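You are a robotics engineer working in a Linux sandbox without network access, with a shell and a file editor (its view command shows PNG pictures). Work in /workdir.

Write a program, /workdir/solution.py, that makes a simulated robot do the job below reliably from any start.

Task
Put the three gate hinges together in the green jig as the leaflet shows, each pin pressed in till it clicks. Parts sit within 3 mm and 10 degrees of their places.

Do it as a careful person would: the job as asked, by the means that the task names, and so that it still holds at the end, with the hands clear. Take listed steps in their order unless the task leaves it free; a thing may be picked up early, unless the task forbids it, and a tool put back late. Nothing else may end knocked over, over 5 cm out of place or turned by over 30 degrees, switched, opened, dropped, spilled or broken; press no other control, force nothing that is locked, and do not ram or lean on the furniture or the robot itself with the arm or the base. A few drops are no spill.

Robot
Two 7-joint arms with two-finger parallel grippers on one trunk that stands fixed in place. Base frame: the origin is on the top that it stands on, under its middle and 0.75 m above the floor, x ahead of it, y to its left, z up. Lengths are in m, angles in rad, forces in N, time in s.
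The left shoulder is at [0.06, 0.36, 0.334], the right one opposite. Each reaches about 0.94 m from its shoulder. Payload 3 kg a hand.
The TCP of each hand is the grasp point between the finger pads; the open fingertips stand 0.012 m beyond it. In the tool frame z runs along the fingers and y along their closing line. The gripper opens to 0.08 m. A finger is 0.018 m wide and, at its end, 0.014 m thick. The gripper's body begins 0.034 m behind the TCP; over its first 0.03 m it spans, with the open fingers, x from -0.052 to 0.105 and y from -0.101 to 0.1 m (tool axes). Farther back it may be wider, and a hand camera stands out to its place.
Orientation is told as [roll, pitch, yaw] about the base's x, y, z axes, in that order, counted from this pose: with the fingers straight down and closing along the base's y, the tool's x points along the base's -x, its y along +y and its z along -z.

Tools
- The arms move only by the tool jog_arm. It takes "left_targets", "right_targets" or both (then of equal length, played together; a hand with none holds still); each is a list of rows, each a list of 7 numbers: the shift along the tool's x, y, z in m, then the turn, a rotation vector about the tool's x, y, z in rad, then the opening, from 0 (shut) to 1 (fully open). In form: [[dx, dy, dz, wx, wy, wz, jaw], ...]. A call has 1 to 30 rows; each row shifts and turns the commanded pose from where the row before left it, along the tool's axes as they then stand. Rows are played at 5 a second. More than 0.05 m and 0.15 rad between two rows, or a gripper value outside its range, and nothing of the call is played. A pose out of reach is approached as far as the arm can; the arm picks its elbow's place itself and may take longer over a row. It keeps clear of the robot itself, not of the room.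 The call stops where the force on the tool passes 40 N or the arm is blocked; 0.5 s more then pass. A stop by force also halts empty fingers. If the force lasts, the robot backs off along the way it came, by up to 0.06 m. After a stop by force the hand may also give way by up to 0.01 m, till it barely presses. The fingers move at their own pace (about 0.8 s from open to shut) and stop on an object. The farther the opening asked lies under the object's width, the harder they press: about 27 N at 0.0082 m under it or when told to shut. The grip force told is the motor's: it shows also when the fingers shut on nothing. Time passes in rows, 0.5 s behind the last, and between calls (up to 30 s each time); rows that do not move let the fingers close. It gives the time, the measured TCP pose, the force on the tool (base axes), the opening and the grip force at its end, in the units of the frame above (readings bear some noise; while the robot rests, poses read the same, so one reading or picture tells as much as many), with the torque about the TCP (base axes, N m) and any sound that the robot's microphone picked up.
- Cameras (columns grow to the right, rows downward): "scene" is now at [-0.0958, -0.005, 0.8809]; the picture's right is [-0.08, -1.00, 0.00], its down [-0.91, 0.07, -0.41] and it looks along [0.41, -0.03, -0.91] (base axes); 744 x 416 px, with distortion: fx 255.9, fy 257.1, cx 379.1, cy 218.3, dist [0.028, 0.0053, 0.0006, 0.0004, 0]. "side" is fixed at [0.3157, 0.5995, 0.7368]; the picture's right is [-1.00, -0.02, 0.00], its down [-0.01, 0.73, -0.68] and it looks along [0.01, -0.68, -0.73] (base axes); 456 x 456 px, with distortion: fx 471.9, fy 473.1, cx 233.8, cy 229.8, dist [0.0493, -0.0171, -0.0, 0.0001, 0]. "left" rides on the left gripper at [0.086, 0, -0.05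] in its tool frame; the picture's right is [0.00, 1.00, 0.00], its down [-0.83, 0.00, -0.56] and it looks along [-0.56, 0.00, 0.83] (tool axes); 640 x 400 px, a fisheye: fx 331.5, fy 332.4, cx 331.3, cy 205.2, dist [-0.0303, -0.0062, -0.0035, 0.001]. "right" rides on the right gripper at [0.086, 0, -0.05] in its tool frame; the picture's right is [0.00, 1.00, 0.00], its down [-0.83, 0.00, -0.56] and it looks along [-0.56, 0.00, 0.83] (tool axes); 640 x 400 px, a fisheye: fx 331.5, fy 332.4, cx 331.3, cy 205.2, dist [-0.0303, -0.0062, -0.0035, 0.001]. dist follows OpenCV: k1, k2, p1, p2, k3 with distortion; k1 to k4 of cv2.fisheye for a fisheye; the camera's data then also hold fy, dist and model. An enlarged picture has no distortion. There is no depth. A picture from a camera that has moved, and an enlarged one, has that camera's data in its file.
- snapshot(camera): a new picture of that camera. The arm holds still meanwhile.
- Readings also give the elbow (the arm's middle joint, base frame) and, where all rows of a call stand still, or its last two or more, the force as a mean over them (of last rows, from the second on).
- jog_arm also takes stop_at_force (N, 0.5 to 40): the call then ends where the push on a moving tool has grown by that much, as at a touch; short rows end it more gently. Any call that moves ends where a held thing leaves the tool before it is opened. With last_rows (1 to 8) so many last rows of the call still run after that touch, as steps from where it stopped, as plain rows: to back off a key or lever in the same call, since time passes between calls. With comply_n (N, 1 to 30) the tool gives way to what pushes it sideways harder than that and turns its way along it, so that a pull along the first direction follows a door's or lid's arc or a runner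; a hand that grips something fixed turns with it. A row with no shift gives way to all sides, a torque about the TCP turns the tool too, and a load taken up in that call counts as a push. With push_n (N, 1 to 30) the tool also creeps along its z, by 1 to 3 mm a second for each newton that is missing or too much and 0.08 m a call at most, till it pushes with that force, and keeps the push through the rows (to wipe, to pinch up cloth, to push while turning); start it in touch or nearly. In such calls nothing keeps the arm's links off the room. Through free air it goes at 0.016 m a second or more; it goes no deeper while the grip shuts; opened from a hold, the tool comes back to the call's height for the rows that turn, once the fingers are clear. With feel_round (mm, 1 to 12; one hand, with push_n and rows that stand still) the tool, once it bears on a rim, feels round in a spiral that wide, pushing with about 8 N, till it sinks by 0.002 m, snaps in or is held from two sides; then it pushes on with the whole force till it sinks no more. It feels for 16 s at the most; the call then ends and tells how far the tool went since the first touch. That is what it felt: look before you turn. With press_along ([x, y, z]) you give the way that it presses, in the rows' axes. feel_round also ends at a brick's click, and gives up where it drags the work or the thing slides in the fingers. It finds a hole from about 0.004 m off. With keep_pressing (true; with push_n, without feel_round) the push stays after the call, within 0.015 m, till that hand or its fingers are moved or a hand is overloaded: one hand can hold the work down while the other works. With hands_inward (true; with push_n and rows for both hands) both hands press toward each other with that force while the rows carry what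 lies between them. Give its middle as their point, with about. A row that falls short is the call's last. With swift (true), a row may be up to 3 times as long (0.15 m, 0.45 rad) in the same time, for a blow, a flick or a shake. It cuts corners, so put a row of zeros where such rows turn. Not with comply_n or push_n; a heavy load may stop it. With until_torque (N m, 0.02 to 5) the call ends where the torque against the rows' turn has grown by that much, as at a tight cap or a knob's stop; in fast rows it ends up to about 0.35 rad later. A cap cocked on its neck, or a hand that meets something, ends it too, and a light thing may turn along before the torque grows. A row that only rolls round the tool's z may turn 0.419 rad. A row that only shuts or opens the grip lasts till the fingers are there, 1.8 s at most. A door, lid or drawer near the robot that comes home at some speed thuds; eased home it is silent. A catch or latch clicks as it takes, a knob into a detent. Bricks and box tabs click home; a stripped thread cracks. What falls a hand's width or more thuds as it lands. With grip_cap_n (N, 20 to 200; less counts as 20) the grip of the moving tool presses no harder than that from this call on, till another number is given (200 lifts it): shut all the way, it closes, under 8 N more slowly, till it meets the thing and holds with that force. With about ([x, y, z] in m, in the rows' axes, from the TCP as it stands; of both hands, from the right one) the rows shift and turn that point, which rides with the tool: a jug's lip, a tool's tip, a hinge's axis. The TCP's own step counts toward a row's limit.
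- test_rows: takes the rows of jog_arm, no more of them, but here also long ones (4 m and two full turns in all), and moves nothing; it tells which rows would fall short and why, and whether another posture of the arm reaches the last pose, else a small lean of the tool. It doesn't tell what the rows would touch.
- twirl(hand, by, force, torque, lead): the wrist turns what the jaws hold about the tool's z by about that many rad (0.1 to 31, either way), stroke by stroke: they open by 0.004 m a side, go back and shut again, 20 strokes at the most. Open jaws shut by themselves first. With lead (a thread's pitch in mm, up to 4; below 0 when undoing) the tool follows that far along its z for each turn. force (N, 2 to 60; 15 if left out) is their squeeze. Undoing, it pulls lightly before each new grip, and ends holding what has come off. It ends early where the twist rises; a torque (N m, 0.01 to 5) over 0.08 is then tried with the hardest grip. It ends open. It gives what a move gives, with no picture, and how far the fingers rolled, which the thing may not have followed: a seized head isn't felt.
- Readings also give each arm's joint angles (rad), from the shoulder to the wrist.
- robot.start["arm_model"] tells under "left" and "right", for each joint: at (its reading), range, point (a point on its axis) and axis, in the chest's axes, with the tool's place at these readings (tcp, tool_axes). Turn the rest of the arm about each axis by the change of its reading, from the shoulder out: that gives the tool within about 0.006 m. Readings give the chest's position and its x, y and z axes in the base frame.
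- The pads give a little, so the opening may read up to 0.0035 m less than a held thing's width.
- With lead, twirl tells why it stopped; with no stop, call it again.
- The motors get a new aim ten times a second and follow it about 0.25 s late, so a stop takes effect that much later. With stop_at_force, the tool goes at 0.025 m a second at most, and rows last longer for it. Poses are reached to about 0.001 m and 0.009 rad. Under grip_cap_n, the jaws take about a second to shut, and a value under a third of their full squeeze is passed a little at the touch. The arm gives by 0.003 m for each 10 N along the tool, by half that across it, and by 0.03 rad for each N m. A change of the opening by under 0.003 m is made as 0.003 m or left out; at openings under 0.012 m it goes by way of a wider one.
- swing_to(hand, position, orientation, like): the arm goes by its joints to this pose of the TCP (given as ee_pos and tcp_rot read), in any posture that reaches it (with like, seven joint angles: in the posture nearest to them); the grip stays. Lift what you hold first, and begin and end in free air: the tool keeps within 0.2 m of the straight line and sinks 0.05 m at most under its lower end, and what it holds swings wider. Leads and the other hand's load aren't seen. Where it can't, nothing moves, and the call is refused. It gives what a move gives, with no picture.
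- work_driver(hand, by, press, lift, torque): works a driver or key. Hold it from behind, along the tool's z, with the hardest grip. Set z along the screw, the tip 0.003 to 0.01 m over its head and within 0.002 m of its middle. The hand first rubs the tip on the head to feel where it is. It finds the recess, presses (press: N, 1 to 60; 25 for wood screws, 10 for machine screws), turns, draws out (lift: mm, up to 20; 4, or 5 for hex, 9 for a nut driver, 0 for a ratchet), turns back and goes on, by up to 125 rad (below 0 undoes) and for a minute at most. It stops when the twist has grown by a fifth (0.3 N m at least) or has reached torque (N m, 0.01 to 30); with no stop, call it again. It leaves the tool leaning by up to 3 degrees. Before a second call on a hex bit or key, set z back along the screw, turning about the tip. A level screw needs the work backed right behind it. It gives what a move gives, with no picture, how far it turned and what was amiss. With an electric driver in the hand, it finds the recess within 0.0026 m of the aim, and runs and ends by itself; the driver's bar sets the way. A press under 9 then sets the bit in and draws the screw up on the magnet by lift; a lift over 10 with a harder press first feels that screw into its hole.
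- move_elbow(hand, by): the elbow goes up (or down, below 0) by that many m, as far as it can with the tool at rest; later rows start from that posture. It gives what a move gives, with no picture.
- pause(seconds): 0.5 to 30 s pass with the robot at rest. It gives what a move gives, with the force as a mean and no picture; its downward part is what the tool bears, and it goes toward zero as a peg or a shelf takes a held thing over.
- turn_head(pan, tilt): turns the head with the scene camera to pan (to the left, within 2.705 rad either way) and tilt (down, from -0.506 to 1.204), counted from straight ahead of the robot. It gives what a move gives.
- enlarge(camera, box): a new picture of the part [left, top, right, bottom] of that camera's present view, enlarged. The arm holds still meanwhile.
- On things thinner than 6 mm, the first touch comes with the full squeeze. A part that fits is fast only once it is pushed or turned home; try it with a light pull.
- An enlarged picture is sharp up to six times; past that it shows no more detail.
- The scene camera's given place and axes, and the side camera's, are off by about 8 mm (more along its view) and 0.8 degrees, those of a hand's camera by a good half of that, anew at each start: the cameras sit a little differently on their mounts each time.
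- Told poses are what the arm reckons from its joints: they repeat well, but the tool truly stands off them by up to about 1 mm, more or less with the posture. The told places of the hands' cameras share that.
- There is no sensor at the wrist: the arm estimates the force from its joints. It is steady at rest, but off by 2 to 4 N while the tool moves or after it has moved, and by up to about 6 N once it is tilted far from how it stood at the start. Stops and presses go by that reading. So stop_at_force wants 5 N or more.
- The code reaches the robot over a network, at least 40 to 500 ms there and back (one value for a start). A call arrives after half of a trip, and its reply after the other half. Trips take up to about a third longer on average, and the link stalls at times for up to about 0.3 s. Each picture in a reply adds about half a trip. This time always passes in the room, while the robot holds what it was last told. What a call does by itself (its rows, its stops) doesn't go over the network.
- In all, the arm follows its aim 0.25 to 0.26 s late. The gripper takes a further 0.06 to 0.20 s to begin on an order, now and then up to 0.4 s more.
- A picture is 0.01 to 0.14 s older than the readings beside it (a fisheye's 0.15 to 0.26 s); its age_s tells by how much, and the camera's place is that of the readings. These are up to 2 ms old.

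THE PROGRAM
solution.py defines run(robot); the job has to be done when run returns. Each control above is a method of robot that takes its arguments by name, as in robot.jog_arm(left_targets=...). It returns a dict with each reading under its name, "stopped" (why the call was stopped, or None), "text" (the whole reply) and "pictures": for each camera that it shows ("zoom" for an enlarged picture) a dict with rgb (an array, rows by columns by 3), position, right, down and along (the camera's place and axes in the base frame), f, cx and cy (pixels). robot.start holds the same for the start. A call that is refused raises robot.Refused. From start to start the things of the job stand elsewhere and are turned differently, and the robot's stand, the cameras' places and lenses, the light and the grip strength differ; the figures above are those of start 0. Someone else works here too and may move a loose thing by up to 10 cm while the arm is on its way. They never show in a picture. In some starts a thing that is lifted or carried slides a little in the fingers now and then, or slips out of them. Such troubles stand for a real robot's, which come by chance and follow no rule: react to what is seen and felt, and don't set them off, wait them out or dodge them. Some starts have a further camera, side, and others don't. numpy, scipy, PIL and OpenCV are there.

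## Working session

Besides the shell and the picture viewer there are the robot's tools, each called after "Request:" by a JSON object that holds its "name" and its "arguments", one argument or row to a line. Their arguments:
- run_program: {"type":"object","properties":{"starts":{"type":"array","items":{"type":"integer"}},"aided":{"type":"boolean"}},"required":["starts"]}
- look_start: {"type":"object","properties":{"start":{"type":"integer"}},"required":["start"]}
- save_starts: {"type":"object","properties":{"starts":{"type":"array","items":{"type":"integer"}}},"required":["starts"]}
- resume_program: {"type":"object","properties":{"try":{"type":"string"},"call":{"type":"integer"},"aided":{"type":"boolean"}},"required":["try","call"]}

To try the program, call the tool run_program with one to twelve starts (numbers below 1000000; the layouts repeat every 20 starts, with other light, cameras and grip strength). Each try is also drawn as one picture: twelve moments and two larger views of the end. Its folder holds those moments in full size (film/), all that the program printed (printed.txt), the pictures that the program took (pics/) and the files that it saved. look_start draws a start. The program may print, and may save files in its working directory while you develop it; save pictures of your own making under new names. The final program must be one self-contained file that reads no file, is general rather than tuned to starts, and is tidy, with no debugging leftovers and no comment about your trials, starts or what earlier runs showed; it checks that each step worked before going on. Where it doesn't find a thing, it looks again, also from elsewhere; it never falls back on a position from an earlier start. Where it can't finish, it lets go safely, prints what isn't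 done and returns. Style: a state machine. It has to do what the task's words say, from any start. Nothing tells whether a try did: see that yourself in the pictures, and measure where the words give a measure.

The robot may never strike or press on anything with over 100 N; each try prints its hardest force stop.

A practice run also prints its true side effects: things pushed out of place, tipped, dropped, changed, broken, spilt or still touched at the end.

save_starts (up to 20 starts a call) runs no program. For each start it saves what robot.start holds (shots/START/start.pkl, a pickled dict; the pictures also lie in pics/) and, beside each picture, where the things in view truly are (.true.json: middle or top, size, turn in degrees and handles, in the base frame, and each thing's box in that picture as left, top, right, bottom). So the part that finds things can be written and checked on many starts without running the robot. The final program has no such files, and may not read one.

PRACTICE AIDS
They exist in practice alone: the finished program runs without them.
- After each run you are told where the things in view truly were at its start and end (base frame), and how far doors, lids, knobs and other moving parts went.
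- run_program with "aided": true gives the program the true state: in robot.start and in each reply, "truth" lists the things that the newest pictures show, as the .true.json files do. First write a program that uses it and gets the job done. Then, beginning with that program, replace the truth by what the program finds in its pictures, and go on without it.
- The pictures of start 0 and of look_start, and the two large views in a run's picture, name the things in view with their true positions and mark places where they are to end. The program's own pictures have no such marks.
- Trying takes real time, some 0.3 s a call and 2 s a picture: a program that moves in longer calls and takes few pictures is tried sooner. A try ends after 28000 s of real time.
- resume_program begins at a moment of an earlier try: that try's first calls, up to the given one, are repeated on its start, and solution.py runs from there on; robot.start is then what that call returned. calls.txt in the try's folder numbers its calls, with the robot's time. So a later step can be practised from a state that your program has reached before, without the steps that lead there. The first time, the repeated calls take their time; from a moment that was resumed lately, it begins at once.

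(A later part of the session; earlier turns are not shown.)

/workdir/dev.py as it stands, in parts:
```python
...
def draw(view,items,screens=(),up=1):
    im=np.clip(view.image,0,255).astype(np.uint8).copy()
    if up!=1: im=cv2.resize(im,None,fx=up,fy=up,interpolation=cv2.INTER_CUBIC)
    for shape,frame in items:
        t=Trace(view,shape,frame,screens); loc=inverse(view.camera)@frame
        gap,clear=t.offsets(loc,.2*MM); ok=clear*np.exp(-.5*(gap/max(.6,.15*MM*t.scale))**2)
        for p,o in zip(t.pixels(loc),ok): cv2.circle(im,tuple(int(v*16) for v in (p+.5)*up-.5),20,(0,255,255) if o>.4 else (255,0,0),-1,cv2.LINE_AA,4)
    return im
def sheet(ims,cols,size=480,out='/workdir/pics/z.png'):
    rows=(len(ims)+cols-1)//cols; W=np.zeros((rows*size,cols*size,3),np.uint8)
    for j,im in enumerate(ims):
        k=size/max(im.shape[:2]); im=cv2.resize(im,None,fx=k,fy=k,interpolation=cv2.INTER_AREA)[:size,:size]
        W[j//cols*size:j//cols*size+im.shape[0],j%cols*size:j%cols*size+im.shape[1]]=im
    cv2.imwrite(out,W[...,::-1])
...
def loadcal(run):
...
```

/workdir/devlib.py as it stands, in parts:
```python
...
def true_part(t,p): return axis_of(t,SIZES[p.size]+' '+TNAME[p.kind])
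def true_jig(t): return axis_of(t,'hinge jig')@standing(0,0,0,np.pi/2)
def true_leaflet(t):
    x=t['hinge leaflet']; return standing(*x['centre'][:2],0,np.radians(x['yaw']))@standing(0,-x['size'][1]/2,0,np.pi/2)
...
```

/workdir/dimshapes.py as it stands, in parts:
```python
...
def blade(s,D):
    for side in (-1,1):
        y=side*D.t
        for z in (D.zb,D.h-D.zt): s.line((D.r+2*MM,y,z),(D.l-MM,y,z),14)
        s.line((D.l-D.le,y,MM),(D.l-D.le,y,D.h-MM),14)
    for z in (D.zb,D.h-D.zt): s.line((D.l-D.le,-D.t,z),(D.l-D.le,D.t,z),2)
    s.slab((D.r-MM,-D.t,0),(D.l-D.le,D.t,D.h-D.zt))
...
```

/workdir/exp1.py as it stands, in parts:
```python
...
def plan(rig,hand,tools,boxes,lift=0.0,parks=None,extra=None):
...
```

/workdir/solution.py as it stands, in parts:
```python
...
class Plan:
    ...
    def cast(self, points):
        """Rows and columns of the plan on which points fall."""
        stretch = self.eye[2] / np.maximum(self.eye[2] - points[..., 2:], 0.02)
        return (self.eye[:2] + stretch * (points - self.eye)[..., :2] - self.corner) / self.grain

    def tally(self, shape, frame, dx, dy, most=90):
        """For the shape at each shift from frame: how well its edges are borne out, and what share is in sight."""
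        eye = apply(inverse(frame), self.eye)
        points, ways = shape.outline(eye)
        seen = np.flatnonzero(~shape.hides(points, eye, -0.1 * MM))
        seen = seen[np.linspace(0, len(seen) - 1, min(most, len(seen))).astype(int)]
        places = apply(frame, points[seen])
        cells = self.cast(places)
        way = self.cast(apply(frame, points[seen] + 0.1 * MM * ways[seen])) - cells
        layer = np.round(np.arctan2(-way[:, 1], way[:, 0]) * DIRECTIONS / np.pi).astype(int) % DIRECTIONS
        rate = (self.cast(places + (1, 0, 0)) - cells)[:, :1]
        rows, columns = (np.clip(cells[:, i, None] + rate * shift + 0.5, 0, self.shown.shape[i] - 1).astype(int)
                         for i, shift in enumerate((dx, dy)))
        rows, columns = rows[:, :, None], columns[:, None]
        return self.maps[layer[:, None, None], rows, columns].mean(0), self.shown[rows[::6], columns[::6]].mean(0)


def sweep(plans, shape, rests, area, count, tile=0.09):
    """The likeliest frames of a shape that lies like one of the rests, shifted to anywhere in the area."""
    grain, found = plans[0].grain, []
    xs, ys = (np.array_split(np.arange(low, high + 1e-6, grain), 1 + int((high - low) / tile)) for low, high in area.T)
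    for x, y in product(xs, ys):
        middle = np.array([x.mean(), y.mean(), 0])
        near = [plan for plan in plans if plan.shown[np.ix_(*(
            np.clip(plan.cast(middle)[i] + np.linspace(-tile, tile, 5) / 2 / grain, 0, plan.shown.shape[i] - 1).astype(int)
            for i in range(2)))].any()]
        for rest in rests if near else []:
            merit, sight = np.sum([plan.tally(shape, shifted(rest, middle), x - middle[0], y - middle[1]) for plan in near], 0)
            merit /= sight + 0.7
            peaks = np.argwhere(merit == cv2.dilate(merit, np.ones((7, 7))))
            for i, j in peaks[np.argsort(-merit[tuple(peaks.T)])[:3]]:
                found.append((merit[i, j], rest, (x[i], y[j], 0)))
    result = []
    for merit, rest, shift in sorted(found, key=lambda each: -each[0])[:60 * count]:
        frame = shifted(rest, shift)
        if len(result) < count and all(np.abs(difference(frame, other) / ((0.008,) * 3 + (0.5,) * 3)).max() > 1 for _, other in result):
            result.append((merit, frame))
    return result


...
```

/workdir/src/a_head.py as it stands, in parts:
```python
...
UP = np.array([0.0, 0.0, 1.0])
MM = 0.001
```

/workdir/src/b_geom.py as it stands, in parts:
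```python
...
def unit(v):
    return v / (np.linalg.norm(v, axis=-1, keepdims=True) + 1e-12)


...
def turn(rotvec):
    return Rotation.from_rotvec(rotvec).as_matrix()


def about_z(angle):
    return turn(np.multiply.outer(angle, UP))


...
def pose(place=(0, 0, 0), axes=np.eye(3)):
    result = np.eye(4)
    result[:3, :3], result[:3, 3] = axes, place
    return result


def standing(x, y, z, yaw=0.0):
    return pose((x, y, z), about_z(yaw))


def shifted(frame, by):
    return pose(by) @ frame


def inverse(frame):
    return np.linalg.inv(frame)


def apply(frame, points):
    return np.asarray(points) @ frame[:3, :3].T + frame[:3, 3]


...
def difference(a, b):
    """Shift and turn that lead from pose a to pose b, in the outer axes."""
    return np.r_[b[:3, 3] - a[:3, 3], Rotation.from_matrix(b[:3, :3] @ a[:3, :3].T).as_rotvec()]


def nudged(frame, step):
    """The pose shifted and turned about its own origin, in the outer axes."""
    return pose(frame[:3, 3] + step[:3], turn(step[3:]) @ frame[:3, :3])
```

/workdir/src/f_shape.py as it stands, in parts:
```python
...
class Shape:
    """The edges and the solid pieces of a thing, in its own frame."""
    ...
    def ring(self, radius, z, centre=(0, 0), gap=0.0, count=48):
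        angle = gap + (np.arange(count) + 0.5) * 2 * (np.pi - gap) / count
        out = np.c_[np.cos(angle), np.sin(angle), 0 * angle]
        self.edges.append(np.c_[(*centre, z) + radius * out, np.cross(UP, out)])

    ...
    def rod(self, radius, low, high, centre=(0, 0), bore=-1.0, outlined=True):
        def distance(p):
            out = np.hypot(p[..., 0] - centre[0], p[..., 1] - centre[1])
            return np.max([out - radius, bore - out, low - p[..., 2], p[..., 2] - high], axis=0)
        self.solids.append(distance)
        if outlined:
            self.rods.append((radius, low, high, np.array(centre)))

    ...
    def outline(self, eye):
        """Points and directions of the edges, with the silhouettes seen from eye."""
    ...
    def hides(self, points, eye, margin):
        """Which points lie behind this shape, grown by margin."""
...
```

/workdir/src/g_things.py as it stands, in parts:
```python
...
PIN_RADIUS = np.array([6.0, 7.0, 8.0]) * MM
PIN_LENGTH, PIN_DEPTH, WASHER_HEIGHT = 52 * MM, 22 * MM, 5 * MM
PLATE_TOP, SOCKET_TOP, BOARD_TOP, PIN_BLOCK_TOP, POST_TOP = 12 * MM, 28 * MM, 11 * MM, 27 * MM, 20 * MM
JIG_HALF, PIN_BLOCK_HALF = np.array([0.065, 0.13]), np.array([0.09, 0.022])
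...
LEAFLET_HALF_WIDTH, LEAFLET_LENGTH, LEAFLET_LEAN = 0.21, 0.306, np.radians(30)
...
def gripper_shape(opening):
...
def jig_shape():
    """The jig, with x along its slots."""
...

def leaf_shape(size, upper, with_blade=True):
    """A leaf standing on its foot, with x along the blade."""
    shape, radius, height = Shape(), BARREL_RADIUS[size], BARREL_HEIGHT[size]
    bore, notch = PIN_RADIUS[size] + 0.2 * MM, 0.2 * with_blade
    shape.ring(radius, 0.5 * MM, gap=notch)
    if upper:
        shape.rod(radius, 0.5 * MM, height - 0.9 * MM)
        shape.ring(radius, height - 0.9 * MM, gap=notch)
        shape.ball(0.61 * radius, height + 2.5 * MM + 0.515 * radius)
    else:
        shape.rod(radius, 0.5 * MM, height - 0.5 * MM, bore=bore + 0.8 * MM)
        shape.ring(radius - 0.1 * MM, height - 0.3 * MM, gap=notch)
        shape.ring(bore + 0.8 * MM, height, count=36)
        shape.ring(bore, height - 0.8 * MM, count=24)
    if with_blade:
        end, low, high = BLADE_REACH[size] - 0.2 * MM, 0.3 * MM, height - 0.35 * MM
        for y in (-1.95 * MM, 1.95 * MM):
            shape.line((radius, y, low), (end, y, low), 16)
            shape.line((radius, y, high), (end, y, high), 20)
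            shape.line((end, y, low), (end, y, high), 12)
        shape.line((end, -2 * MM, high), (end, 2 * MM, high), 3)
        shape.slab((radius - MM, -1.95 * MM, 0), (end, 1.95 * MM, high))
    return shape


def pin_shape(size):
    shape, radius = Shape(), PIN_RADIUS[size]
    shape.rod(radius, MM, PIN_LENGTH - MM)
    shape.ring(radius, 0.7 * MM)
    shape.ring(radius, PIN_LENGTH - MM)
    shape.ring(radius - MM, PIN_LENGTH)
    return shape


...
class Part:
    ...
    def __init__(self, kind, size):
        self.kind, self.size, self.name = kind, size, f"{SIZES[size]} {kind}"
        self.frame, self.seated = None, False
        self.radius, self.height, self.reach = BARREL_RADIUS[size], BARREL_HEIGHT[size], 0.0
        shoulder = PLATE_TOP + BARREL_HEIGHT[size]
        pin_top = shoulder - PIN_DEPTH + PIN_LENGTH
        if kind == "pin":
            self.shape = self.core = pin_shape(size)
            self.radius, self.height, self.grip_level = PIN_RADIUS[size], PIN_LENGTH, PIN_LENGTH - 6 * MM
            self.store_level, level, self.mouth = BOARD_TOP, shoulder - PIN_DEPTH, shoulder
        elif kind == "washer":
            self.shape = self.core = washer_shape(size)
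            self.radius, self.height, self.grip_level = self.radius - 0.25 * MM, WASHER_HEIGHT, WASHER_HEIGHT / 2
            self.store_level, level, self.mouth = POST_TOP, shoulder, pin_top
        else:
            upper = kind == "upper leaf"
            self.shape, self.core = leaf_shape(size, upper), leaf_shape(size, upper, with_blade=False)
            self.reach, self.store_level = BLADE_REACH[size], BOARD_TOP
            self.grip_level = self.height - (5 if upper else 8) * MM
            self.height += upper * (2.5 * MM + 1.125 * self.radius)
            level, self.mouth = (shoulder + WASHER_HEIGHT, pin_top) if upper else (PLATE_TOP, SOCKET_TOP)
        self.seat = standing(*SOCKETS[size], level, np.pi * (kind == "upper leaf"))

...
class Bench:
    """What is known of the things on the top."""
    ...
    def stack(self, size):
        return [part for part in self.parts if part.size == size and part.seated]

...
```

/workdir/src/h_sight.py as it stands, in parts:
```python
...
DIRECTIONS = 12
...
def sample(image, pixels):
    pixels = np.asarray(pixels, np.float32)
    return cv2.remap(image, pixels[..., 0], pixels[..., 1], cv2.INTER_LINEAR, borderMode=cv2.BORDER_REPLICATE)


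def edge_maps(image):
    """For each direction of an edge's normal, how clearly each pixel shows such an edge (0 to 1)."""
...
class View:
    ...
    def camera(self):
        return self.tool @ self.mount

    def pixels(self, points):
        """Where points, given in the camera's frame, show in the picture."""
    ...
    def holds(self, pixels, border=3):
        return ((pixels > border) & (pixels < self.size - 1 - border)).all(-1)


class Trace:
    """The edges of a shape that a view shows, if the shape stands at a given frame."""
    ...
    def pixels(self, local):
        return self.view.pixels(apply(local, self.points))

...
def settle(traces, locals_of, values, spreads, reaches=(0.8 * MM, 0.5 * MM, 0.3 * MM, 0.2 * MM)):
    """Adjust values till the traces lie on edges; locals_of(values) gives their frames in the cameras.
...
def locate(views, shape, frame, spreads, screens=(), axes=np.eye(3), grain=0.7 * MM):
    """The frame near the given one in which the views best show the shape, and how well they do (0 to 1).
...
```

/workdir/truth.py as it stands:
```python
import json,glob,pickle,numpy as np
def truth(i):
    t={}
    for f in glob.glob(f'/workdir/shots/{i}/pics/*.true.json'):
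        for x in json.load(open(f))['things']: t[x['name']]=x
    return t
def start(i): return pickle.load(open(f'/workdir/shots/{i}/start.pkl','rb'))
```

View /workdir/pics/z.png

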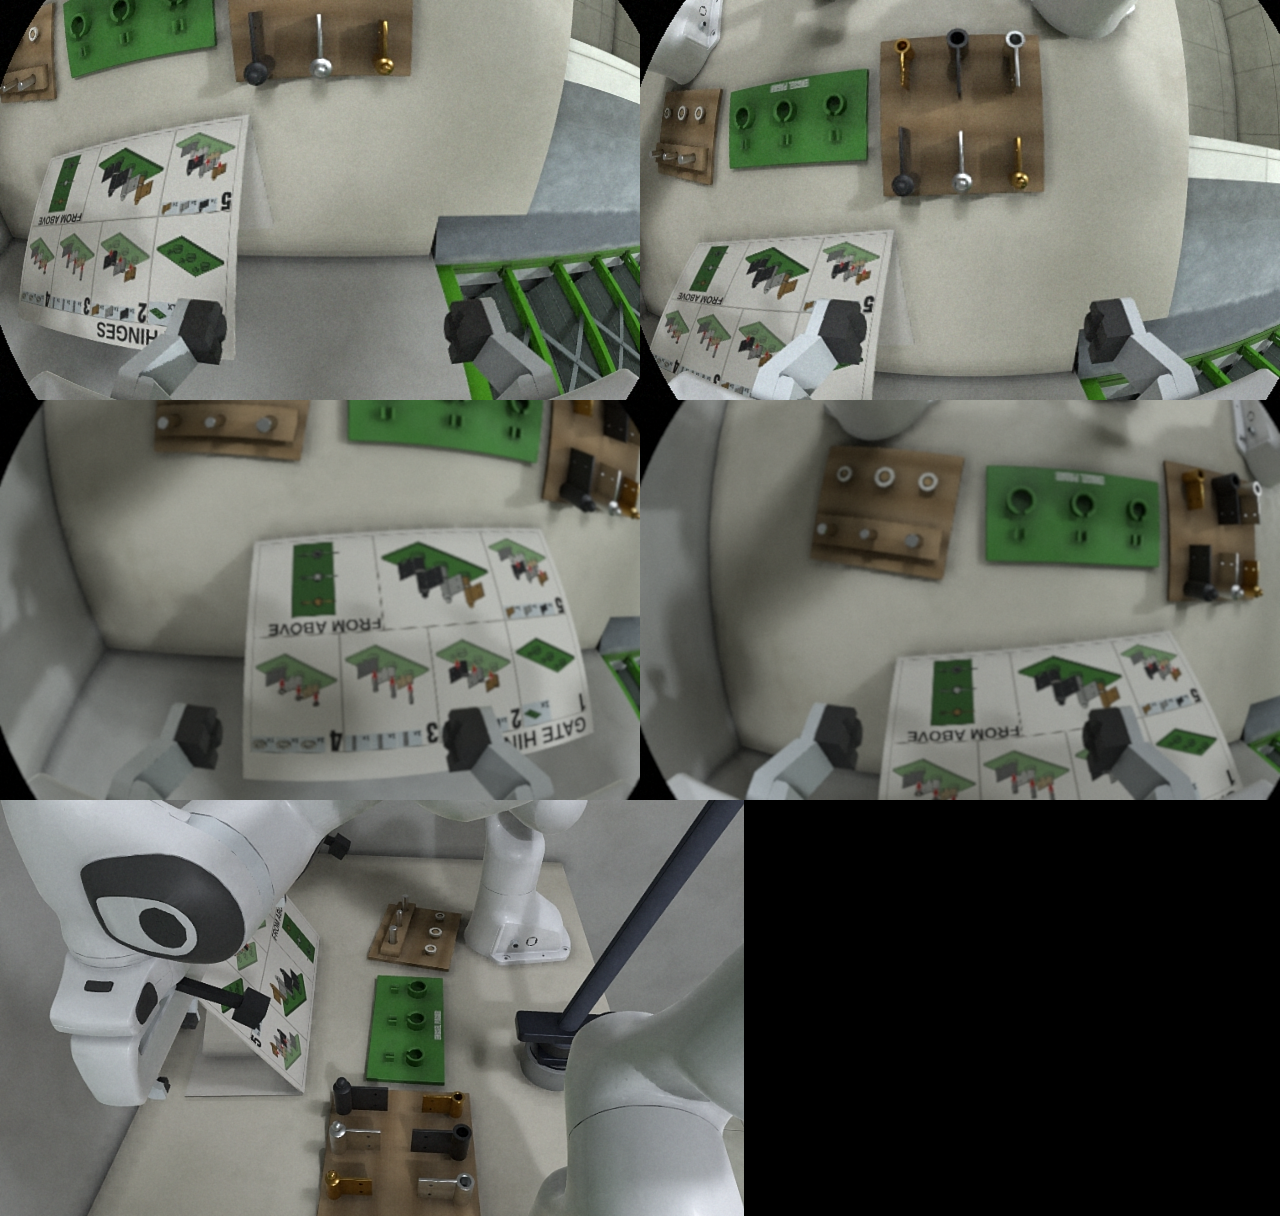

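```bash
cd /workdir && cat > t19.py <<'E'
from dev import *
import sys
ims=[]
for run in sys.argv[1:]:
    V,t,L=loadcal(run); W=[v for v in V if v.fisheye is not None][:4]
    face=true_leaflet(t)@pose(axes=turn((0,LEAFLET_LEAN,0)))
    y=np.arange(.25,-.25,-.001); z=np.arange(.33,-.03,-.001)
    P=apply(face,np.stack(np.broadcast_arrays(0.,y[None],z[:,None]),-1))
    for v in (W[0],W[2]):
        im=sample(v.image,v.pixels(apply(inverse(v.camera),P))).astype(np.uint8)
        for a in range(0,500,50): im[-8:,a]=(255,0,0)
        for a in range(30,360,50): im[a,:8]=(255,0,0)
        ims.append(im)
cv2.imwrite('pics/z.png',np.concatenate([np.concatenate(ims[i:i+2],1) for i in range(0,len(ims),2)],0)[...,::-1])
E
python3 t19.py 017_start31 017_start36 017_start25
```

```text
(no output)
```

View /workdir/pics/z.png

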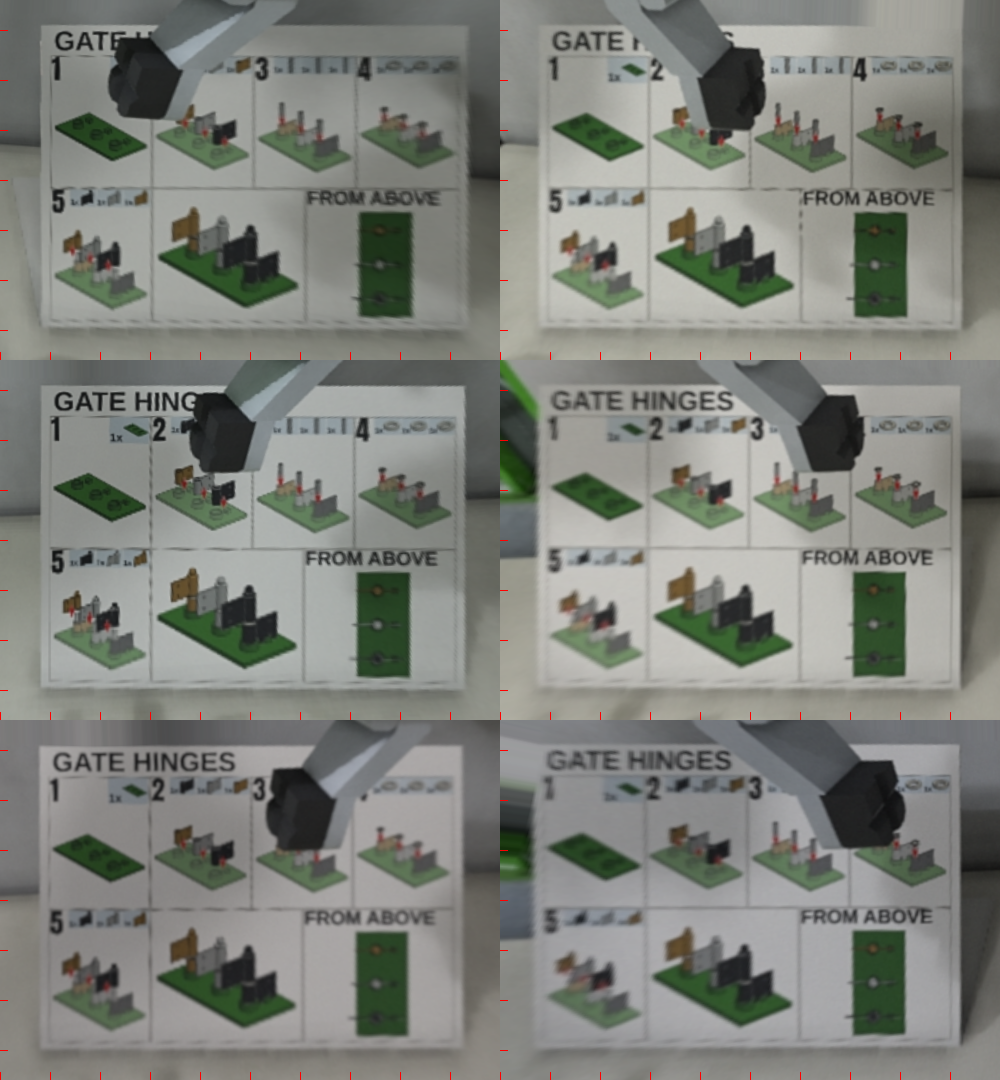

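```bash
cd /workdir && python3 - <<'E'
import re
s=open('src/g_things.py').read()
s=s.replace('''def leaf_shape(size''','''def leaflet_shape():
    """The leaflet on its stand, with x away from the reader: the sheet and its three darkest drawings."""
    shape, face = Shape(), pose(axes=turn((0, LEAFLET_LEAN, 0)))
    for corners, count in (([(210, 3), (-210, 3), (-210, 305), (210, 305)], 16),
                           ([(-107, 13), (-160, 13), (-160, 118), (-107, 118)], 9),
                           ([(195, 203), (163, 217), (104, 184), (135, 170)], 6),
                           ([(92, 68), (5, 24), (-47, 44), (5, 24)], 6)):
        shape.frame(apply(face, np.insert(corners, 0, 0, axis=1) * MM), count)
    return shape


def leaf_shape(size''')
s=s.replace('''def pin_shape(size):
    shape, radius = Shape(), PIN_RADIUS[size]
    shape.rod(radius, MM, PIN_LENGTH - MM)
    shape.ring(radius, 0.7 * MM)
''','''def pin_shape(size, sunk=0.7 * MM):
    shape, radius = Shape(), PIN_RADIUS[size]
    shape.rod(radius, sunk, PIN_LENGTH - MM)
    shape.ring(radius, sunk)
''')
s=s.replace("self.shape = self.core = pin_shape(size)","self.shape, self.core = pin_shape(size), pin_shape(size, PIN_BLOCK_TOP - BOARD_TOP)")
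open('src/g_things.py','w').write(s)
E
cat > src/h_sweep.py <<'E'


# ---------------------------------------------------------------- searching the top

WORK_AREA = np.array([(0.04, -0.62), (0.58, 0.54)])


def around(place, reach):
    return np.clip([place[:2] - reach, place[:2] + reach], *WORK_AREA)


def grid(area, grain):
    x, y = (np.arange(low, high + grain, grain) for low, high in area.T)
    return np.stack(np.broadcast_arrays(x[:, None], y, 0.0), -1)


class Plan:
    """A view as it lies on the top when cast there from the camera, and its edges."""

    def __init__(self, view, grain, margin=0.12):
        self.view, self.eye, self.grain = view, view.camera[:3, 3], grain
        area = WORK_AREA + ((-margin,), (margin,))
        coarse = grid(area, 0.01)
        shown = coarse[self.project(coarse)[1], :2]
        area = np.array([shown.min(0) - 0.01, shown.max(0) + 0.01] if len(shown) else [area[0], area[0] + 0.03])
        self.corner, coarse = area[0], grid(area, 4 * grain)
        pixels, self.shown = self.project(grid(area, grain))
        eye, rays = view.mount[:3, 3], apply(inverse(view.tool), coarse.reshape(-1, 3)) - view.mount[:3, 3]
        hidden = gripper_shape(view.opening).hides(eye + 0.17 * unit(rays), eye, 0.003).reshape(coarse.shape[:2])
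        self.shown &= ~np.kron(hidden, np.ones((4, 4), bool))[:self.shown.shape[0], :self.shown.shape[1]]
        self.image = sample(cv2.GaussianBlur(view.image, (0, 0), 0.3 * max(1.0, grain * view.focal[0] / self.eye[2])), pixels)
        self.maps = edge_maps(self.image) * self.shown

    def project(self, places):
        points = apply(inverse(self.view.camera), places)
        pixels = self.view.pixels(points)
        return pixels, self.view.holds(pixels) & (unit(points)[..., 2] > 0.55)

    def cast(self, points):
        """Rows and columns of the plan on which points fall."""
        stretch = self.eye[2] / np.maximum(self.eye[2] - points[..., 2:], 0.02)
        return (self.eye[:2] + stretch * (points - self.eye)[..., :2] - self.corner) / self.grain

    def shows(self, points):
        cells = np.clip(self.cast(points) + 0.5, 0, np.array(self.shown.shape) - 1).astype(int)
        return self.shown[cells[..., 0], cells[..., 1]]

    def tally(self, shape, frame, dx, dy, most=100):
        """For the shape at each shift from frame: how well its edges are borne out, and what share is in sight."""
        eye = apply(inverse(frame), self.eye)
        points, ways = shape.outline(eye)
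        seen = np.flatnonzero(~shape.hides(points, eye, -0.1 * MM))
        seen = seen[np.linspace(0, len(seen) - 1, min(most, len(seen))).astype(int)]
        places = apply(frame, points[seen])
        cells = self.cast(places)
        way = self.cast(apply(frame, points[seen] + 0.1 * MM * ways[seen])) - cells
        layer = np.round(np.arctan2(-way[:, 1], way[:, 0]) * DIRECTIONS / np.pi).astype(int) % DIRECTIONS
        rate = (self.cast(places + (1, 0, 0)) - cells)[:, :1]
        rows, columns = (np.clip(cells[:, i, None] + rate * shift + 0.5, 0, self.shown.shape[i] - 1).astype(int)
                         for i, shift in enumerate((dx, dy)))
        rows, columns = rows[:, :, None], columns[:, None]
        return self.maps[layer[:, None, None], rows, columns].mean(0), self.shown[rows[::5], columns[::5]].mean(0)


def sweep(plans, shape, rests, area, count, tile=0.09):
    """The likeliest frames of a shape that lies like one of the rests, shifted to anywhere in the area."""
    grain, found = plans[0].grain, []
    xs, ys = (np.array_split(np.arange(low, high + 1e-6, grain), 1 + int((high - low) / tile)) for low, high in area.T)
    for x, y in product(xs, ys):
        middle = np.array([x.mean(), y.mean(), 0])
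        nearby = grid(np.array([(x[0], y[0]), (x[-1], y[-1])]) + ((-0.02,), (0.02,)), 0.02)
        near = [plan for plan in plans if plan.shows(np.r_[nearby, nearby + 0.06 * UP]).any()]
        for rest in rests if near else []:
            merit, sight = np.sum([plan.tally(shape, shifted(rest, middle), x - middle[0], y - middle[1]) for plan in near], 0)
            merit /= sight + 0.7
            peaks = np.argwhere(merit == cv2.dilate(merit, np.ones((7, 7))))
            for i, j in peaks[np.argsort(-merit[tuple(peaks.T)])[:3]]:
                found.append((merit[i, j], rest, (x[i], y[j], 0)))
    result = []
    for merit, rest, shift in sorted(found, key=lambda each: -each[0])[:60 * count]:
        frame = shifted(rest, shift)
        if len(result) < count and all(np.abs(difference(frame, other) / ((0.008,) * 3 + (0.5,) * 3)).max() > 1 for _, other in result):
            result.append((merit, frame))
    return result
E
cat > t20.py <<'E'
from dev import *
import sys
for run in sys.argv[1:]:
    V,t,L=loadcal(run); W=[v for v in V if v.fisheye is not None][:4]
    for v in W: v.mount=v.told
    t0=time.time(); plans=[Plan(v,4*MM,.5) for v in W]; t1=time.time()
    r=sweep(plans,leaflet_shape(),[standing(0,0,0,a) for a in np.radians(np.arange(-45,46,1.5))],np.array([(.25,-.45),(.62,.45)]),3,tile=2)
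    f=true_leaflet(t); d=difference(f,r[0][1])
    print(run,'%.1f %.1f'%(t1-t0,time.time()-t1),d[:2]*1e3,'%.1f'%np.degrees(d[5]),[(round(float(m),2),int(1e3*np.linalg.norm(difference(f,g)[:3]))) for m,g in r],flush=True)
E
python3 t20.py $(cd runs; ls -d 017*)
```

```text
017_start25 0.4 2.1 [-1.735  4.269] -0.5 [(0.25, 4), (0.24, 4), (0.15, 12)]
017_start27 0.4 2.3 [4.133 5.411] -2.0 [(0.26, 6), (0.17, 2), (0.17, 22)]
017_start29 0.3 2.2 [-4.632  2.05 ] 0.0 [(0.31, 5), (0.17, 14), (0.17, 12)]
017_start31 0.4 2.3 [-0.029  3.087] 0.0 [(0.32, 3), (0.21, 8), (0.17, 16)]
017_start32 0.4 2.2 [-1.029 -1.087] 0.0 [(0.29, 1), (0.22, 8), (0.18, 10)]
017_start33 0.4 2.2 [-8.5  0. ] 0.0 [(0.22, 8), (0.19, 9), (0.19, 0)]
017_start34 0.4 2.3 [0.561 1.43 ] -0.5 [(0.34, 1), (0.19, 9), (0.17, 19)]
017_start35 0.4 2.2 [2.265 3.731] 0.5 [(0.34, 4), (0.2, 4), (0.17, 11)]
017_start36 0.4 2.3 [-1.632  4.95 ] 0.0 [(0.36, 5), (0.18, 21), (0.17, 13)]
017_start37 0.4 2.2 [-4.735 -1.269] -1.0 [(0.27, 4), (0.21, 8), (0.14, 16)]
017_start38 0.5 3.0 [0.368 3.05 ] -1.5 [(0.25, 3), (0.17, 6), (0.14, 21)]
017_start39 0.5 3.0 [0.133 5.411] -0.5 [(0.29, 5), (0.21, 13), (0.17, 7)]
```

```bash
cd /workdir && cat >> src/h_sweep.py <<'E'


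def green_plates(plans, count=3):
    """The likeliest frames of the jig's plate, each way round, by its colour alone."""
    grain, middle = 2.5 * MM, np.r_[WORK_AREA.mean(0), PLATE_TOP]
    places, found = grid(np.array([(-0.65, -0.65), (0.65, 0.65)]), grain), []
    green, sight = np.zeros((2, *places.shape[:2]), np.float32)
    for plan in plans:
        colour, shown = sample(plan.image, plan.cast(places + middle)[..., ::-1]) + 10, plan.shows(places + middle)
        green += shown * np.clip(1 - colour[..., ::2].max(2) / colour[..., 1], 0, 0.25)
        sight += shown
    green, size = green / np.maximum(sight, 1), (2 * JIG_HALF[::-1] / grain).astype(int) | 1
    for yaw in np.radians(np.arange(0, 180, 2)):
        turned = sample(green, (places @ about_z(yaw).T - places[0, 0])[..., 1::-1] / grain)
        merit = 2 * cv2.boxFilter(turned, -1, size, normalize=False) - cv2.boxFilter(turned, -1, size + 8, normalize=False)
        best = np.unravel_index(merit.argmax(), merit.shape)
        found.append((merit[best], *(middle + about_z(yaw) @ places[best])[:2], yaw))
    _, x, y, yaw = max(found)
    return [standing(x, y, 0, yaw + half_turn) for half_turn in (0, np.pi)]
E
cat > t21.py <<'E'
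from dev import *
import sys
J=jig_shape()
for run in sys.argv[1:]:
    V,t,L=loadcal(run); W=[v for v in V if v.fisheye is not None][:4]
    for v in W: v.mount=v.told
    t0=time.time(); plans=[Plan(v,2*MM) for v in W]; t1=time.time()
    r=green_plates(plans); t2=time.time()
    f=true_jig(t); out=[]
    for g in r:
        d=difference(f,g); fits=[locate([v],J,g,(.007,.007,.005,.008,.008,.03),grain=1.5*MM) for v in W]
        out.append('%.0f %.0f %.0f: %s'%(d[0]*1e3,d[1]*1e3,np.degrees(d[5]),' '.join('%.2f'%q for _,q in fits)))
    print(run,'%.1f %.1f %.1f'%(t1-t0,t2-t1,time.time()-t2),' | '.join(out),flush=True)
E
python3 t21.py $(cd runs; ls -d 017* 016*)
```

```text
016_start10 1.1 1.0 3.1 -8 5 -179: 0.32 0.28 0.28 0.21 | -8 5 1: 0.44 0.46 0.56 0.45
016_start3 1.0 0.9 3.3 1 4 -1: 0.43 0.42 0.49 0.42 | 1 4 179: 0.29 0.25 0.31 0.22
016_start4 1.0 0.9 3.4 -2 0 -1: 0.45 0.41 0.58 0.58 | -2 0 179: 0.25 0.23 0.24 0.25
016_start5 1.0 0.9 3.4 1 -0 0: 0.50 0.47 0.42 0.45 | 1 -0 -180: 0.35 0.27 0.28 0.30
016_start6 1.0 0.9 2.7 -1 5 0: 0.46 0.45 0.62 0.49 | -1 5 -180: 0.23 0.18 0.27 0.21
016_start7 1.0 0.9 4.1 -2 1 0: 0.53 0.55 0.50 0.44 | -2 1 -180: 0.30 0.29 0.20 0.21
016_start8 0.9 0.8 3.4 -1 1 0: 0.42 0.39 0.52 0.48 | -1 1 -180: 0.25 0.26 0.28 0.26
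016_start9 0.9 0.9 3.2 -5 4 179: 0.25 0.26 0.24 0.23 | -5 4 -1: 0.57 0.54 0.49 0.49
017_start25 0.9 0.8 2.6 -3 6 0: 0.44 0.43 0.43 0.47 | -3 6 -180: 0.31 0.18 0.26 0.21
017_start27 0.9 0.9 3.4 3 3 0: 0.50 0.47 0.46 0.43 | 3 3 -180: 0.22 0.24 0.27 0.23
017_start29 1.0 0.8 3.5 -2 -0 -179: 0.21 0.22 0.28 0.27 | -2 -0 1: 0.55 0.52 0.43 0.43
017_start31 1.0 1.0 3.3 2 -2 0: 0.52 0.49 0.53 0.46 | 2 -2 180: 0.25 0.30 0.23 0.24
017_start32 0.9 0.8 3.1 -4 -1 -0: 0.51 0.46 0.58 0.56 | -4 -1 -180: 0.24 0.23 0.32 0.22
017_start33 1.0 0.8 2.9 -3 -5 1: 0.51 0.50 0.53 0.49 | -3 -5 -179: 0.31 0.31 0.22 0.25
017_start34 1.0 0.8 3.1 1 1 -180: 0.20 0.20 0.28 0.28 | 1 1 0: 0.46 0.46 0.45 0.42
017_start35 0.9 0.8 2.5 5 3 0: 0.47 0.44 0.59 0.55 | 5 3 180: 0.29 0.29 0.30 0.24
017_start36 0.9 0.8 3.0 -0 2 179: 0.22 0.22 0.23 0.24 | -0 2 -1: 0.57 0.54 0.51 0.46
017_start37 0.9 0.8 3.0 -8 2 0: 0.44 0.42 0.45 0.45 | -8 2 180: 0.24 0.30 0.18 0.21
017_start38 0.8 0.7 2.9 -2 3 -180: 0.24 0.27 0.23 0.30 | -2 3 0: 0.46 0.44 0.49 0.50
017_start39 1.0 1.0 3.1 -0 5 0: 0.48 0.43 0.37 0.36 | -0 5 180: 0.27 0.29 0.22 0.25
```

```bash
cd /workdir && cat > t22.py <<'E'
from dev import *
import sys
def tiles(V,L):
    idx=[i for i,(n,k,r) in enumerate(L[:100]) if n=='enlarge' and k['box'][2]-k['box'][0]==200 and k['box'][0] in (20,220,420) and k['box'][1] in (0,200)][:24]
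    return [v for v in V if v.i in idx]
if __name__=='__main__':
  for run in sys.argv[2:]:
    V,t,L=loadcal(run); use=tiles(V,L)
    t0=time.time(); plans=[Plan(v,float(sys.argv[1])*MM) for v in use]; t1=time.time(); out=[]
    for p in Bench().parts:
        r=sweep(plans,p.core,[standing(0,0,p.store_level)],np.array([WORK_AREA[0],(true_leaflet(t)[0,3]-.02,.54)]),12); f=true_part(t,p)
        d=[np.linalg.norm((g-f)[:2,3]) for m,g in r]; k=int(np.argmin(d))
        allp=[true_part(t,q) for q in Bench().parts if q.kind==p.kind]
        wrong=[m for m,g in r if min(np.linalg.norm((g-a)[:2,3]) for a in allp)>.02]
        out.append('%s%d:%s %.0f/%.0f'%(p.kind[0],p.size,k if d[k]<.003 else 'X',100*r[k][0],100*wrong[0]))
    print(run[4:],'%.1f %.1fs'%(t1-t0,time.time()-t1),' '.join(out),flush=True)
E
(python3 t22.py 0.8 017_start25 017_start27 017_start29 017_start31 017_start32 017_start33 > r_a.txt &  python3 t22.py 0.8 017_start34 017_start35 017_start36 017_start37 017_start38 017_start39 > r_b.txt; wait); cat r_a.txt r_b.txt
```

```text
start25 8.2 41.2s l0:0 27/17 l1:0 26/19 l2:0 26/17 p0:0 20/15 p1:0 23/18 p2:3 21/24 w0:0 37/16 w1:0 35/17 w2:0 38/23 u0:1 20/21 u1:3 15/19 u2:0 24/19
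start27 6.4 32.7s l0:0 24/19 l1:0 29/19 l2:0 27/15 p0:0 19/14 p1:0 21/17 p2:3 20/24 w0:0 36/18 w1:0 36/19 w2:0 37/24 u0:0 19/17 u1:3 15/19 u2:1 19/21
start29 6.4 38.3s l0:0 28/17 l1:0 29/18 l2:0 27/14 p0:0 18/14 p1:0 21/18 p2:4 16/24 w0:0 35/16 w1:0 34/19 w2:0 33/24 u0:1 20/21 u1:1 16/20 u2:1 17/18
start31 7.0 36.7s l0:0 26/15 l1:0 29/16 l2:0 26/18 p0:0 20/15 p1:1 21/14 p2:1 23/22 w0:0 36/15 w1:0 38/18 w2:0 41/26 u0:0 21/19 u1:2 16/18 u2:0 24/19
start32 6.9 42.0s l0:0 28/16 l1:0 28/18 l2:0 26/15 p0:0 20/17 p1:0 21/20 p2:2 21/24 w0:0 36/16 w1:0 36/16 w2:0 37/24 u0:1 18/23 u1:2 17/19 u2:0 23/17
start33 7.8 42.2s l0:1 20/20 l1:0 27/18 l2:0 26/14 p0:1 21/24 p1:1 19/18 p2:2 20/20 w0:0 35/13 w1:0 32/14 w2:0 34/18 u0:1 21/21 u1:5 11/19 u2:1 17/21
start34 8.4 41.4s l0:0 25/14 l1:0 27/18 l2:0 25/17 p0:0 16/15 p1:0 22/19 p2:3 18/23 w0:0 35/16 w1:0 33/17 w2:0 34/23 u0:0 20/19 u1:3 14/20 u2:0 21/17
start35 6.8 29.9s l0:0 26/14 l1:0 26/17 l2:0 29/15 p0:0 20/13 p1:0 25/15 p2:2 18/21 w0:0 36/15 w1:0 34/14 w2:0 34/19 u0:0 17/16 u1:1 15/17 u2:0 21/18
start36 6.0 37.8s l0:0 27/18 l1:0 23/16 l2:0 29/15 p0:0 19/18 p1:0 21/17 p2:1 22/19 w0:0 36/16 w1:0 37/15 w2:0 38/16 u0:0 20/19 u1:3 15/18 u2:0 23/20
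start37 7.2 33.3s l0:0 25/17 l1:0 29/18 l2:0 26/16 p0:0 20/15 p1:0 22/20 p2:2 22/23 w0:0 36/15 w1:0 36/17 w2:0 37/24 u0:0 20/18 u1:1 16/19 u2:0 21/19
start38 6.9 40.3s l0:0 25/16 l1:0 29/16 l2:0 24/16 p0:0 19/16 p1:0 24/17 p2:3 21/22 w0:0 37/17 w1:0 36/18 w2:0 38/24 u0:2 17/18 u1:2 15/18 u2:0 20/17
start39 7.4 38.9s l0:0 21/17 l1:0 26/17 l2:0 22/16 p0:1 18/15 p1:0 24/17 p2:1 23/22 w0:0 37/18 w1:0 38/17 w2:0 39/20 u0:0 18/15 u1:5 13/16 u2:0 22/13
```

```bash
cd /workdir && tail -20 src/h_sweep.py | head -5 && cat > t23.py <<'E'
from dev import *
from t22 import tiles
import sys
def blade_shape(size):
    s=Shape(); s.edges=leaf_shape(size,False).edges[4:]; return s
def blade_yaws(plans,part,frame,count=2):
    near=[p for p in plans if p.shows(apply(frame,grid(np.array([(-.06,-.06),(.06,.06)]),.02)+part.grip_level*UP)).any()]
    yaws=np.radians(np.arange(0,360,1.5)); blade=blade_shape(part.size); z=np.zeros(1)
    merit=np.zeros(len(yaws)); sight=np.zeros(len(yaws))
    E=np.concatenate(blade.edges); R=about_z(yaws)
    P=frame[:3,3]+np.einsum('nij,kj->nki',R,E[:,:3]); W=np.einsum('nij,kj->nki',R,E[:,3:])
    for p in near:
        c=p.cast(P); w=p.cast(P+.1*MM*W)-c
        layer=np.round(np.arctan2(-w[...,1],w[...,0])*DIRECTIONS/np.pi).astype(int)%DIRECTIONS
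        c=np.clip(c+.5,0,np.array(p.shown.shape)-1).astype(int)
        merit+=p.maps[layer,c[...,0],c[...,1]].mean(1); sight+=p.shown[c[...,0],c[...,1]].mean(1)
    merit/=sight+.7
    peaks=np.flatnonzero(merit==maximum_filter1d(merit,7,mode='wrap'))
    return yaws[peaks[np.argsort(-merit[peaks])[:count]]]
def quick(views,shape,frame,spreads,screens=()):
    views=[v for v in views if v.holds(v.pixels(apply(inverse(v.camera)@frame,grid(np.array([(-.05,-.05),(.05,.05)]),.025)+.03*UP))).any()]
    traces=[t for t in (Trace(v,shape,frame,screens) for v in views) if len(t.points)]
    if not traces: return frame,0,0
    values,q=settle(traces,lambda x:[inverse(t.view.camera)@nudged(frame,x) for t in traces],np.zeros(6),np.maximum(spreads,1e-6))
    return nudged(frame,values),q,sum(len(t.points) for t in traces)
if __name__=='__main__':
  for run in sys.argv[1:]:
    V,t,L=loadcal(run); use=tiles(V,L)
    plans=[Plan(v,.8*MM) for v in use]; out=[]; t2=0
    for p in Bench().parts:
        r=sweep(plans,p.core,[standing(0,0,p.store_level)],np.array([WORK_AREA[0],(true_leaflet(t)[0,3]-.02,.54)]),8); f=true_part(t,p)
        t1=time.time(); fits=[]
        for m,g in r:
            if p.reach: fits.append(max((quick(use,p.shape,g@standing(0,0,0,a),(MM,MM,.7*MM,.004,.004,.03)) for a in blade_yaws(plans,p,g)),key=lambda x:x[1]))
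            else: fits.append(quick(use,p.core,g,(MM,MM,.7*MM,.01,.01,0)))
        t2+=time.time()-t1
        allp=[true_part(t,q) for q in Bench().parts if q.kind==p.kind]
        good=[q for g,q,n in fits if np.linalg.norm((g-f)[:2,3])<.003 and (not p.reach or abs(difference(f,g)[5])<.06)]
        sib=[q for g,q,n in fits if np.linalg.norm((g-f)[:2,3])>.02 and min(np.linalg.norm((g-a)[:2,3]) for a in allp)<.02]
        wrong=[q for g,q,n in fits if min(np.linalg.norm((g-a)[:2,3]) for a in allp)>.02]
        out.append('%s%d:%.0f/%.0f/%.0f'%(p.kind[0],p.size,100*max(good+[0]),100*max(sib+[0]),100*max(wrong+[0])))
    print(run[4:],'%.0fs'%t2,' '.join(out),flush=True)
E
(python3 t23.py 017_start25 017_start27 017_start29 017_start31 017_start32 017_start33 > r_a.txt &  python3 t23.py 017_start34 017_start35 017_start36 017_start37 017_start38 017_start39 > r_b.txt; wait); cat r_a.txt r_b.txt
```

```text
    return result


def green_plates(plans, count=3):
    """The likeliest frames of the jig's plate, each way round, by its colour alone."""
start25 8s l0:43/21/37 l1:58/22/25 l2:40/21/28 p0:37/26/25 p1:40/44/36 p2:44/35/39 w0:38/33/27 w1:41/27/26 w2:40/28/34 u0:49/0/39 u1:44/20/51 u2:38/0/41
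start27 8s l0:50/22/37 l1:69/24/25 l2:53/26/33 p0:35/28/29 p1:41/40/32 p2:45/37/35 w0:38/35/24 w1:41/35/28 w2:40/27/38 u0:52/0/46 u1:47/21/65 u2:38/0/50
start29 8s l0:51/24/34 l1:64/26/40 l2:49/27/41 p0:45/23/33 p1:43/37/34 p2:41/32/37 w0:39/34/24 w1:38/33/30 w2:36/30/39 u0:45/23/46 u1:48/20/57 u2:49/0/44
start31 8s l0:52/27/37 l1:67/25/38 l2:50/22/35 p0:32/29/28 p1:44/44/31 p2:51/47/37 w0:40/42/26 w1:41/40/24 w2:47/27/42 u0:50/0/47 u1:47/20/56 u2:42/0/48
start32 8s l0:40/26/34 l1:60/22/39 l2:41/24/35 p0:43/25/27 p1:38/37/34 p2:46/37/42 w0:35/32/26 w1:43/32/33 w2:46/25/38 u0:44/24/39 u1:47/20/51 u2:44/0/38
start33 8s l0:40/25/39 l1:53/25/28 l2:45/22/34 p0:41/27/34 p1:44/38/31 p2:39/38/32 w0:46/36/29 w1:44/32/27 w2:38/31/34 u0:48/0/35 u1:32/20/45 u2:40/0/44
start34 8s l0:34/22/33 l1:58/21/37 l2:42/24/28 p0:34/23/26 p1:32/37/34 p2:39/35/32 w0:37/33/22 w1:37/27/25 w2:33/25/28 u0:44/19/34 u1:46/22/53 u2:37/0/41
start35 8s l0:53/26/44 l1:61/25/44 l2:46/24/45 p0:46/28/27 p1:45/38/30 p2:40/38/37 w0:39/31/24 w1:38/32/30 w2:35/26/35 u0:53/0/44 u1:55/22/56 u2:58/0/43
start36 8s l0:52/25/42 l1:61/20/41 l2:51/22/38 p0:45/28/30 p1:41/46/30 p2:45/39/32 w0:44/34/22 w1:49/34/26 w2:43/27/27 u0:52/0/48 u1:52/20/54 u2:48/0/47
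start37 8s l0:46/24/35 l1:70/23/24 l2:50/25/31 p0:42/23/32 p1:42/43/33 p2:43/36/39 w0:39/32/25 w1:44/33/29 w2:41/28/37 u0:49/0/43 u1:45/23/61 u2:35/0/47
start38 8s l0:43/23/34 l1:65/24/39 l2:44/23/36 p0:44/25/27 p1:44/44/31 p2:38/39/32 w0:41/35/25 w1:43/30/25 w2:43/30/37 u0:46/0/41 u1:46/22/57 u2:42/0/43
start39 9s l0:32/24/38 l1:45/20/32 l2:31/21/33 p0:40/27/25 p1:40/39/26 p2:47/43/30 w0:34/38/26 w1:45/31/27 w2:42/27/35 u0:39/0/27 u1:39/24/36 u2:40/0/32
```

```bash
cd /workdir && cat > t24.py <<'E'
from dev import *
from t22 import tiles
from t23 import quick
import sys
ims=[]
for run,kind in (a.split(':') for a in sys.argv[1:]):
    V,t,L=loadcal(run); use=tiles(V,L); B=Bench()
    for p in [p for p in B.parts if p.kind[0]==kind]:
        f=true_part(t,p); c=apply(f,(0,0,p.height*.7))
        for v in use:
            px=v.pixels(apply(inverse(v.camera),c))
            if not v.holds(px,25): continue
            qs=[]
            for o in [o for o in B.parts if o.kind==p.kind]:
                sh=o.core if not o.reach else o.shape
                g,q=locate([v],sh,f,(MM,MM,.7*MM,.01,.01,.02*(o.reach>0))); qs.append(q)
                if o is p: im=draw(v,[(sh,g)]); d=difference(f,g)
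            print(run,p.name,v.i,np.array(qs),d[:3]*1e3)
            im=np.pad(im,((120,120),(120,120),(0,0))); x,y=px.astype(int)+120; ims.append(im[y-110:y+110,x-110:x+110])
sheet(ims,6,220)
E
python3 t24.py 017_start36:p 017_start34:p 017_start39:w 017_start31:w 017_start39:l
```

```text
017_start36 small pin 35 [0.431 0.589 0.357] [-0.14   0.117 -0.027]
017_start36 small pin 37 [0.533 0.45  0.188] [ 0.133  0.484 -0.014]
017_start36 small pin 48 [0.457 0.488 0.244] [0.124 0.055 0.039]
017_start36 small pin 70 [0.564 0.461 0.307] [-0.466 -0.156  0.057]
017_start36 medium pin 35 [0.319 0.443 0.594] [-0.294  0.088 -0.058]
017_start36 medium pin 46 [0.22  0.587 0.45 ] [ 0.099 -0.351  0.04 ]
017_start36 medium pin 70 [0.331 0.489 0.359] [-0.488 -0.12   0.021]
017_start36 large pin 35 [0.146 0.256 0.385] [ 0.1   -0.02   0.024]
017_start36 large pin 37 [0.109 0.258 0.612] [0.06  0.117 0.029]
017_start36 large pin 48 [0.153 0.255 0.465] [ 0.198 -0.069  0.01 ]
017_start36 large pin 70 [0.306 0.383 0.544] [-0.398 -0.22   0.123]
017_start34 small pin 37 [0.569 0.413 0.219] [0.309 0.336 0.026]
017_start34 small pin 48 [0.415 0.455 0.255] [-0.13  -0.026 -0.024]
017_start34 small pin 69 [0.226 0.236 0.271] [-0.194  0.07  -0.058]
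017_start34 medium pin 36 [0.172 0.485 0.367] [ 0.124  0.694 -0.065]
017_start34 medium pin 69 [0.184 0.219 0.203] [-0.181 -0.011  0.001]
017_start34 large pin 37 [0.23  0.285 0.618] [-0.392  0.623  0.004]
017_start34 large pin 48 [0.26  0.33  0.535] [-0.722  0.466  0.036]
017_start34 large pin 69 [0.374 0.234 0.202] [-0.225  0.23  -0.178]
017_start39 small washer 34 [0.401 0.274 0.321] [-0.45   0.116  0.019]
017_start39 small washer 36 [0.192 0.161 0.125] [-0.319  0.239 -0.01 ]
017_start39 small washer 45 [0.205 0.11  0.041] [-0.413 -0.273  0.053]
017_start39 small washer 70 [0.612 0.355 0.289] [ 0.042 -0.196  0.148]
017_start39 medium washer 36 [0.379 0.297 0.145] [0.195 0.495 0.   ]
017_start39 medium washer 47 [0.466 0.475 0.206] [-0.223  0.631  0.17 ]
017_start39 medium washer 70 [0.467 0.627 0.329] [ 0.092 -0.238  0.152]
017_start39 medium washer 78 [0.331 0.385 0.2  ] [ 0.472 -0.447  0.396]
017_start39 large washer 34 [0.296 0.294 0.512] [-0.552  0.107  0.034]
017_start39 large washer 36 [0.179 0.21  0.208] [-0.498  0.049  0.024]
017_start39 large washer 45 [0.205 0.38  0.258] [-0.322  0.319  0.094]
017_start39 large washer 47 [0.27  0.365 0.454] [-0.114 -0.016  0.008]
017_start39 large washer 70 [0.351 0.449 0.585] [-0.213 -0.224  0.179]
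017_start31 small washer 34 [0.512 0.291 0.022] [ 0.121 -0.022  0.009]
017_start31 small washer 36 [0.301 0.082 0.073] [ 0.169 -0.389  0.08 ]
017_start31 small washer 45 [0.303 0.071 0.058] [ 0.149 -0.065  0.046]
017_start31 small washer 70 [0.416 0.243 0.32 ] [ 0.156 -0.252  0.19 ]
017_start31 medium washer 37 [0.386 0.308 0.131] [0.157 0.211 0.032]
017_start31 medium washer 70 [0.469 0.559 0.233] [ 0.163 -0.377  0.241]
017_start31 medium washer 79 [0.448 0.527 0.149] [ 0.221 -0.492  0.507]
017_start31 large washer 48 [0.223 0.41  0.405] [0.011 0.449 0.075]
017_start31 large washer 70 [0.302 0.483 0.52 ] [ 0.283 -0.388  0.27 ]
017_start39 small lower leaf 39 [0.372 0.152 0.157] [0.371 1.118 0.628]
017_start39 small lower leaf 47 [0.298 0.118 0.085] [0.64  0.522 0.49 ]
017_start39 small lower leaf 69 [0.421 0.213 0.26 ] [-0.618 -0.182  0.088]
017_start39 small lower leaf 71 [0.515 0.219 0.273] [-1.221 -0.408  0.135]
017_start39 small lower leaf 78 [0.584 0.178 0.202] [-0.228 -0.943  0.324]
017_start39 medium lower leaf 71 [0.221 0.569 0.255] [-1.797  0.026  0.179]
017_start39 medium lower leaf 73 [0.216 0.612 0.273] [-1.708 -0.078  0.192]
017_start39 medium lower leaf 78 [0.327 0.643 0.311] [-0.927 -0.736  0.202]
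017_start39 medium lower leaf 80 [0.249 0.663 0.244] [-1.09  -0.652  0.131]
017_start39 large lower leaf 39 [0.166 0.186 0.451] [0.679 1.146 0.818]
017_start39 large lower leaf 71 [0.246 0.257 0.483] [-1.242  0.072  0.181]
017_start39 large lower leaf 78 [0.166 0.276 0.65 ] [-0.316 -0.855  0.195]
```

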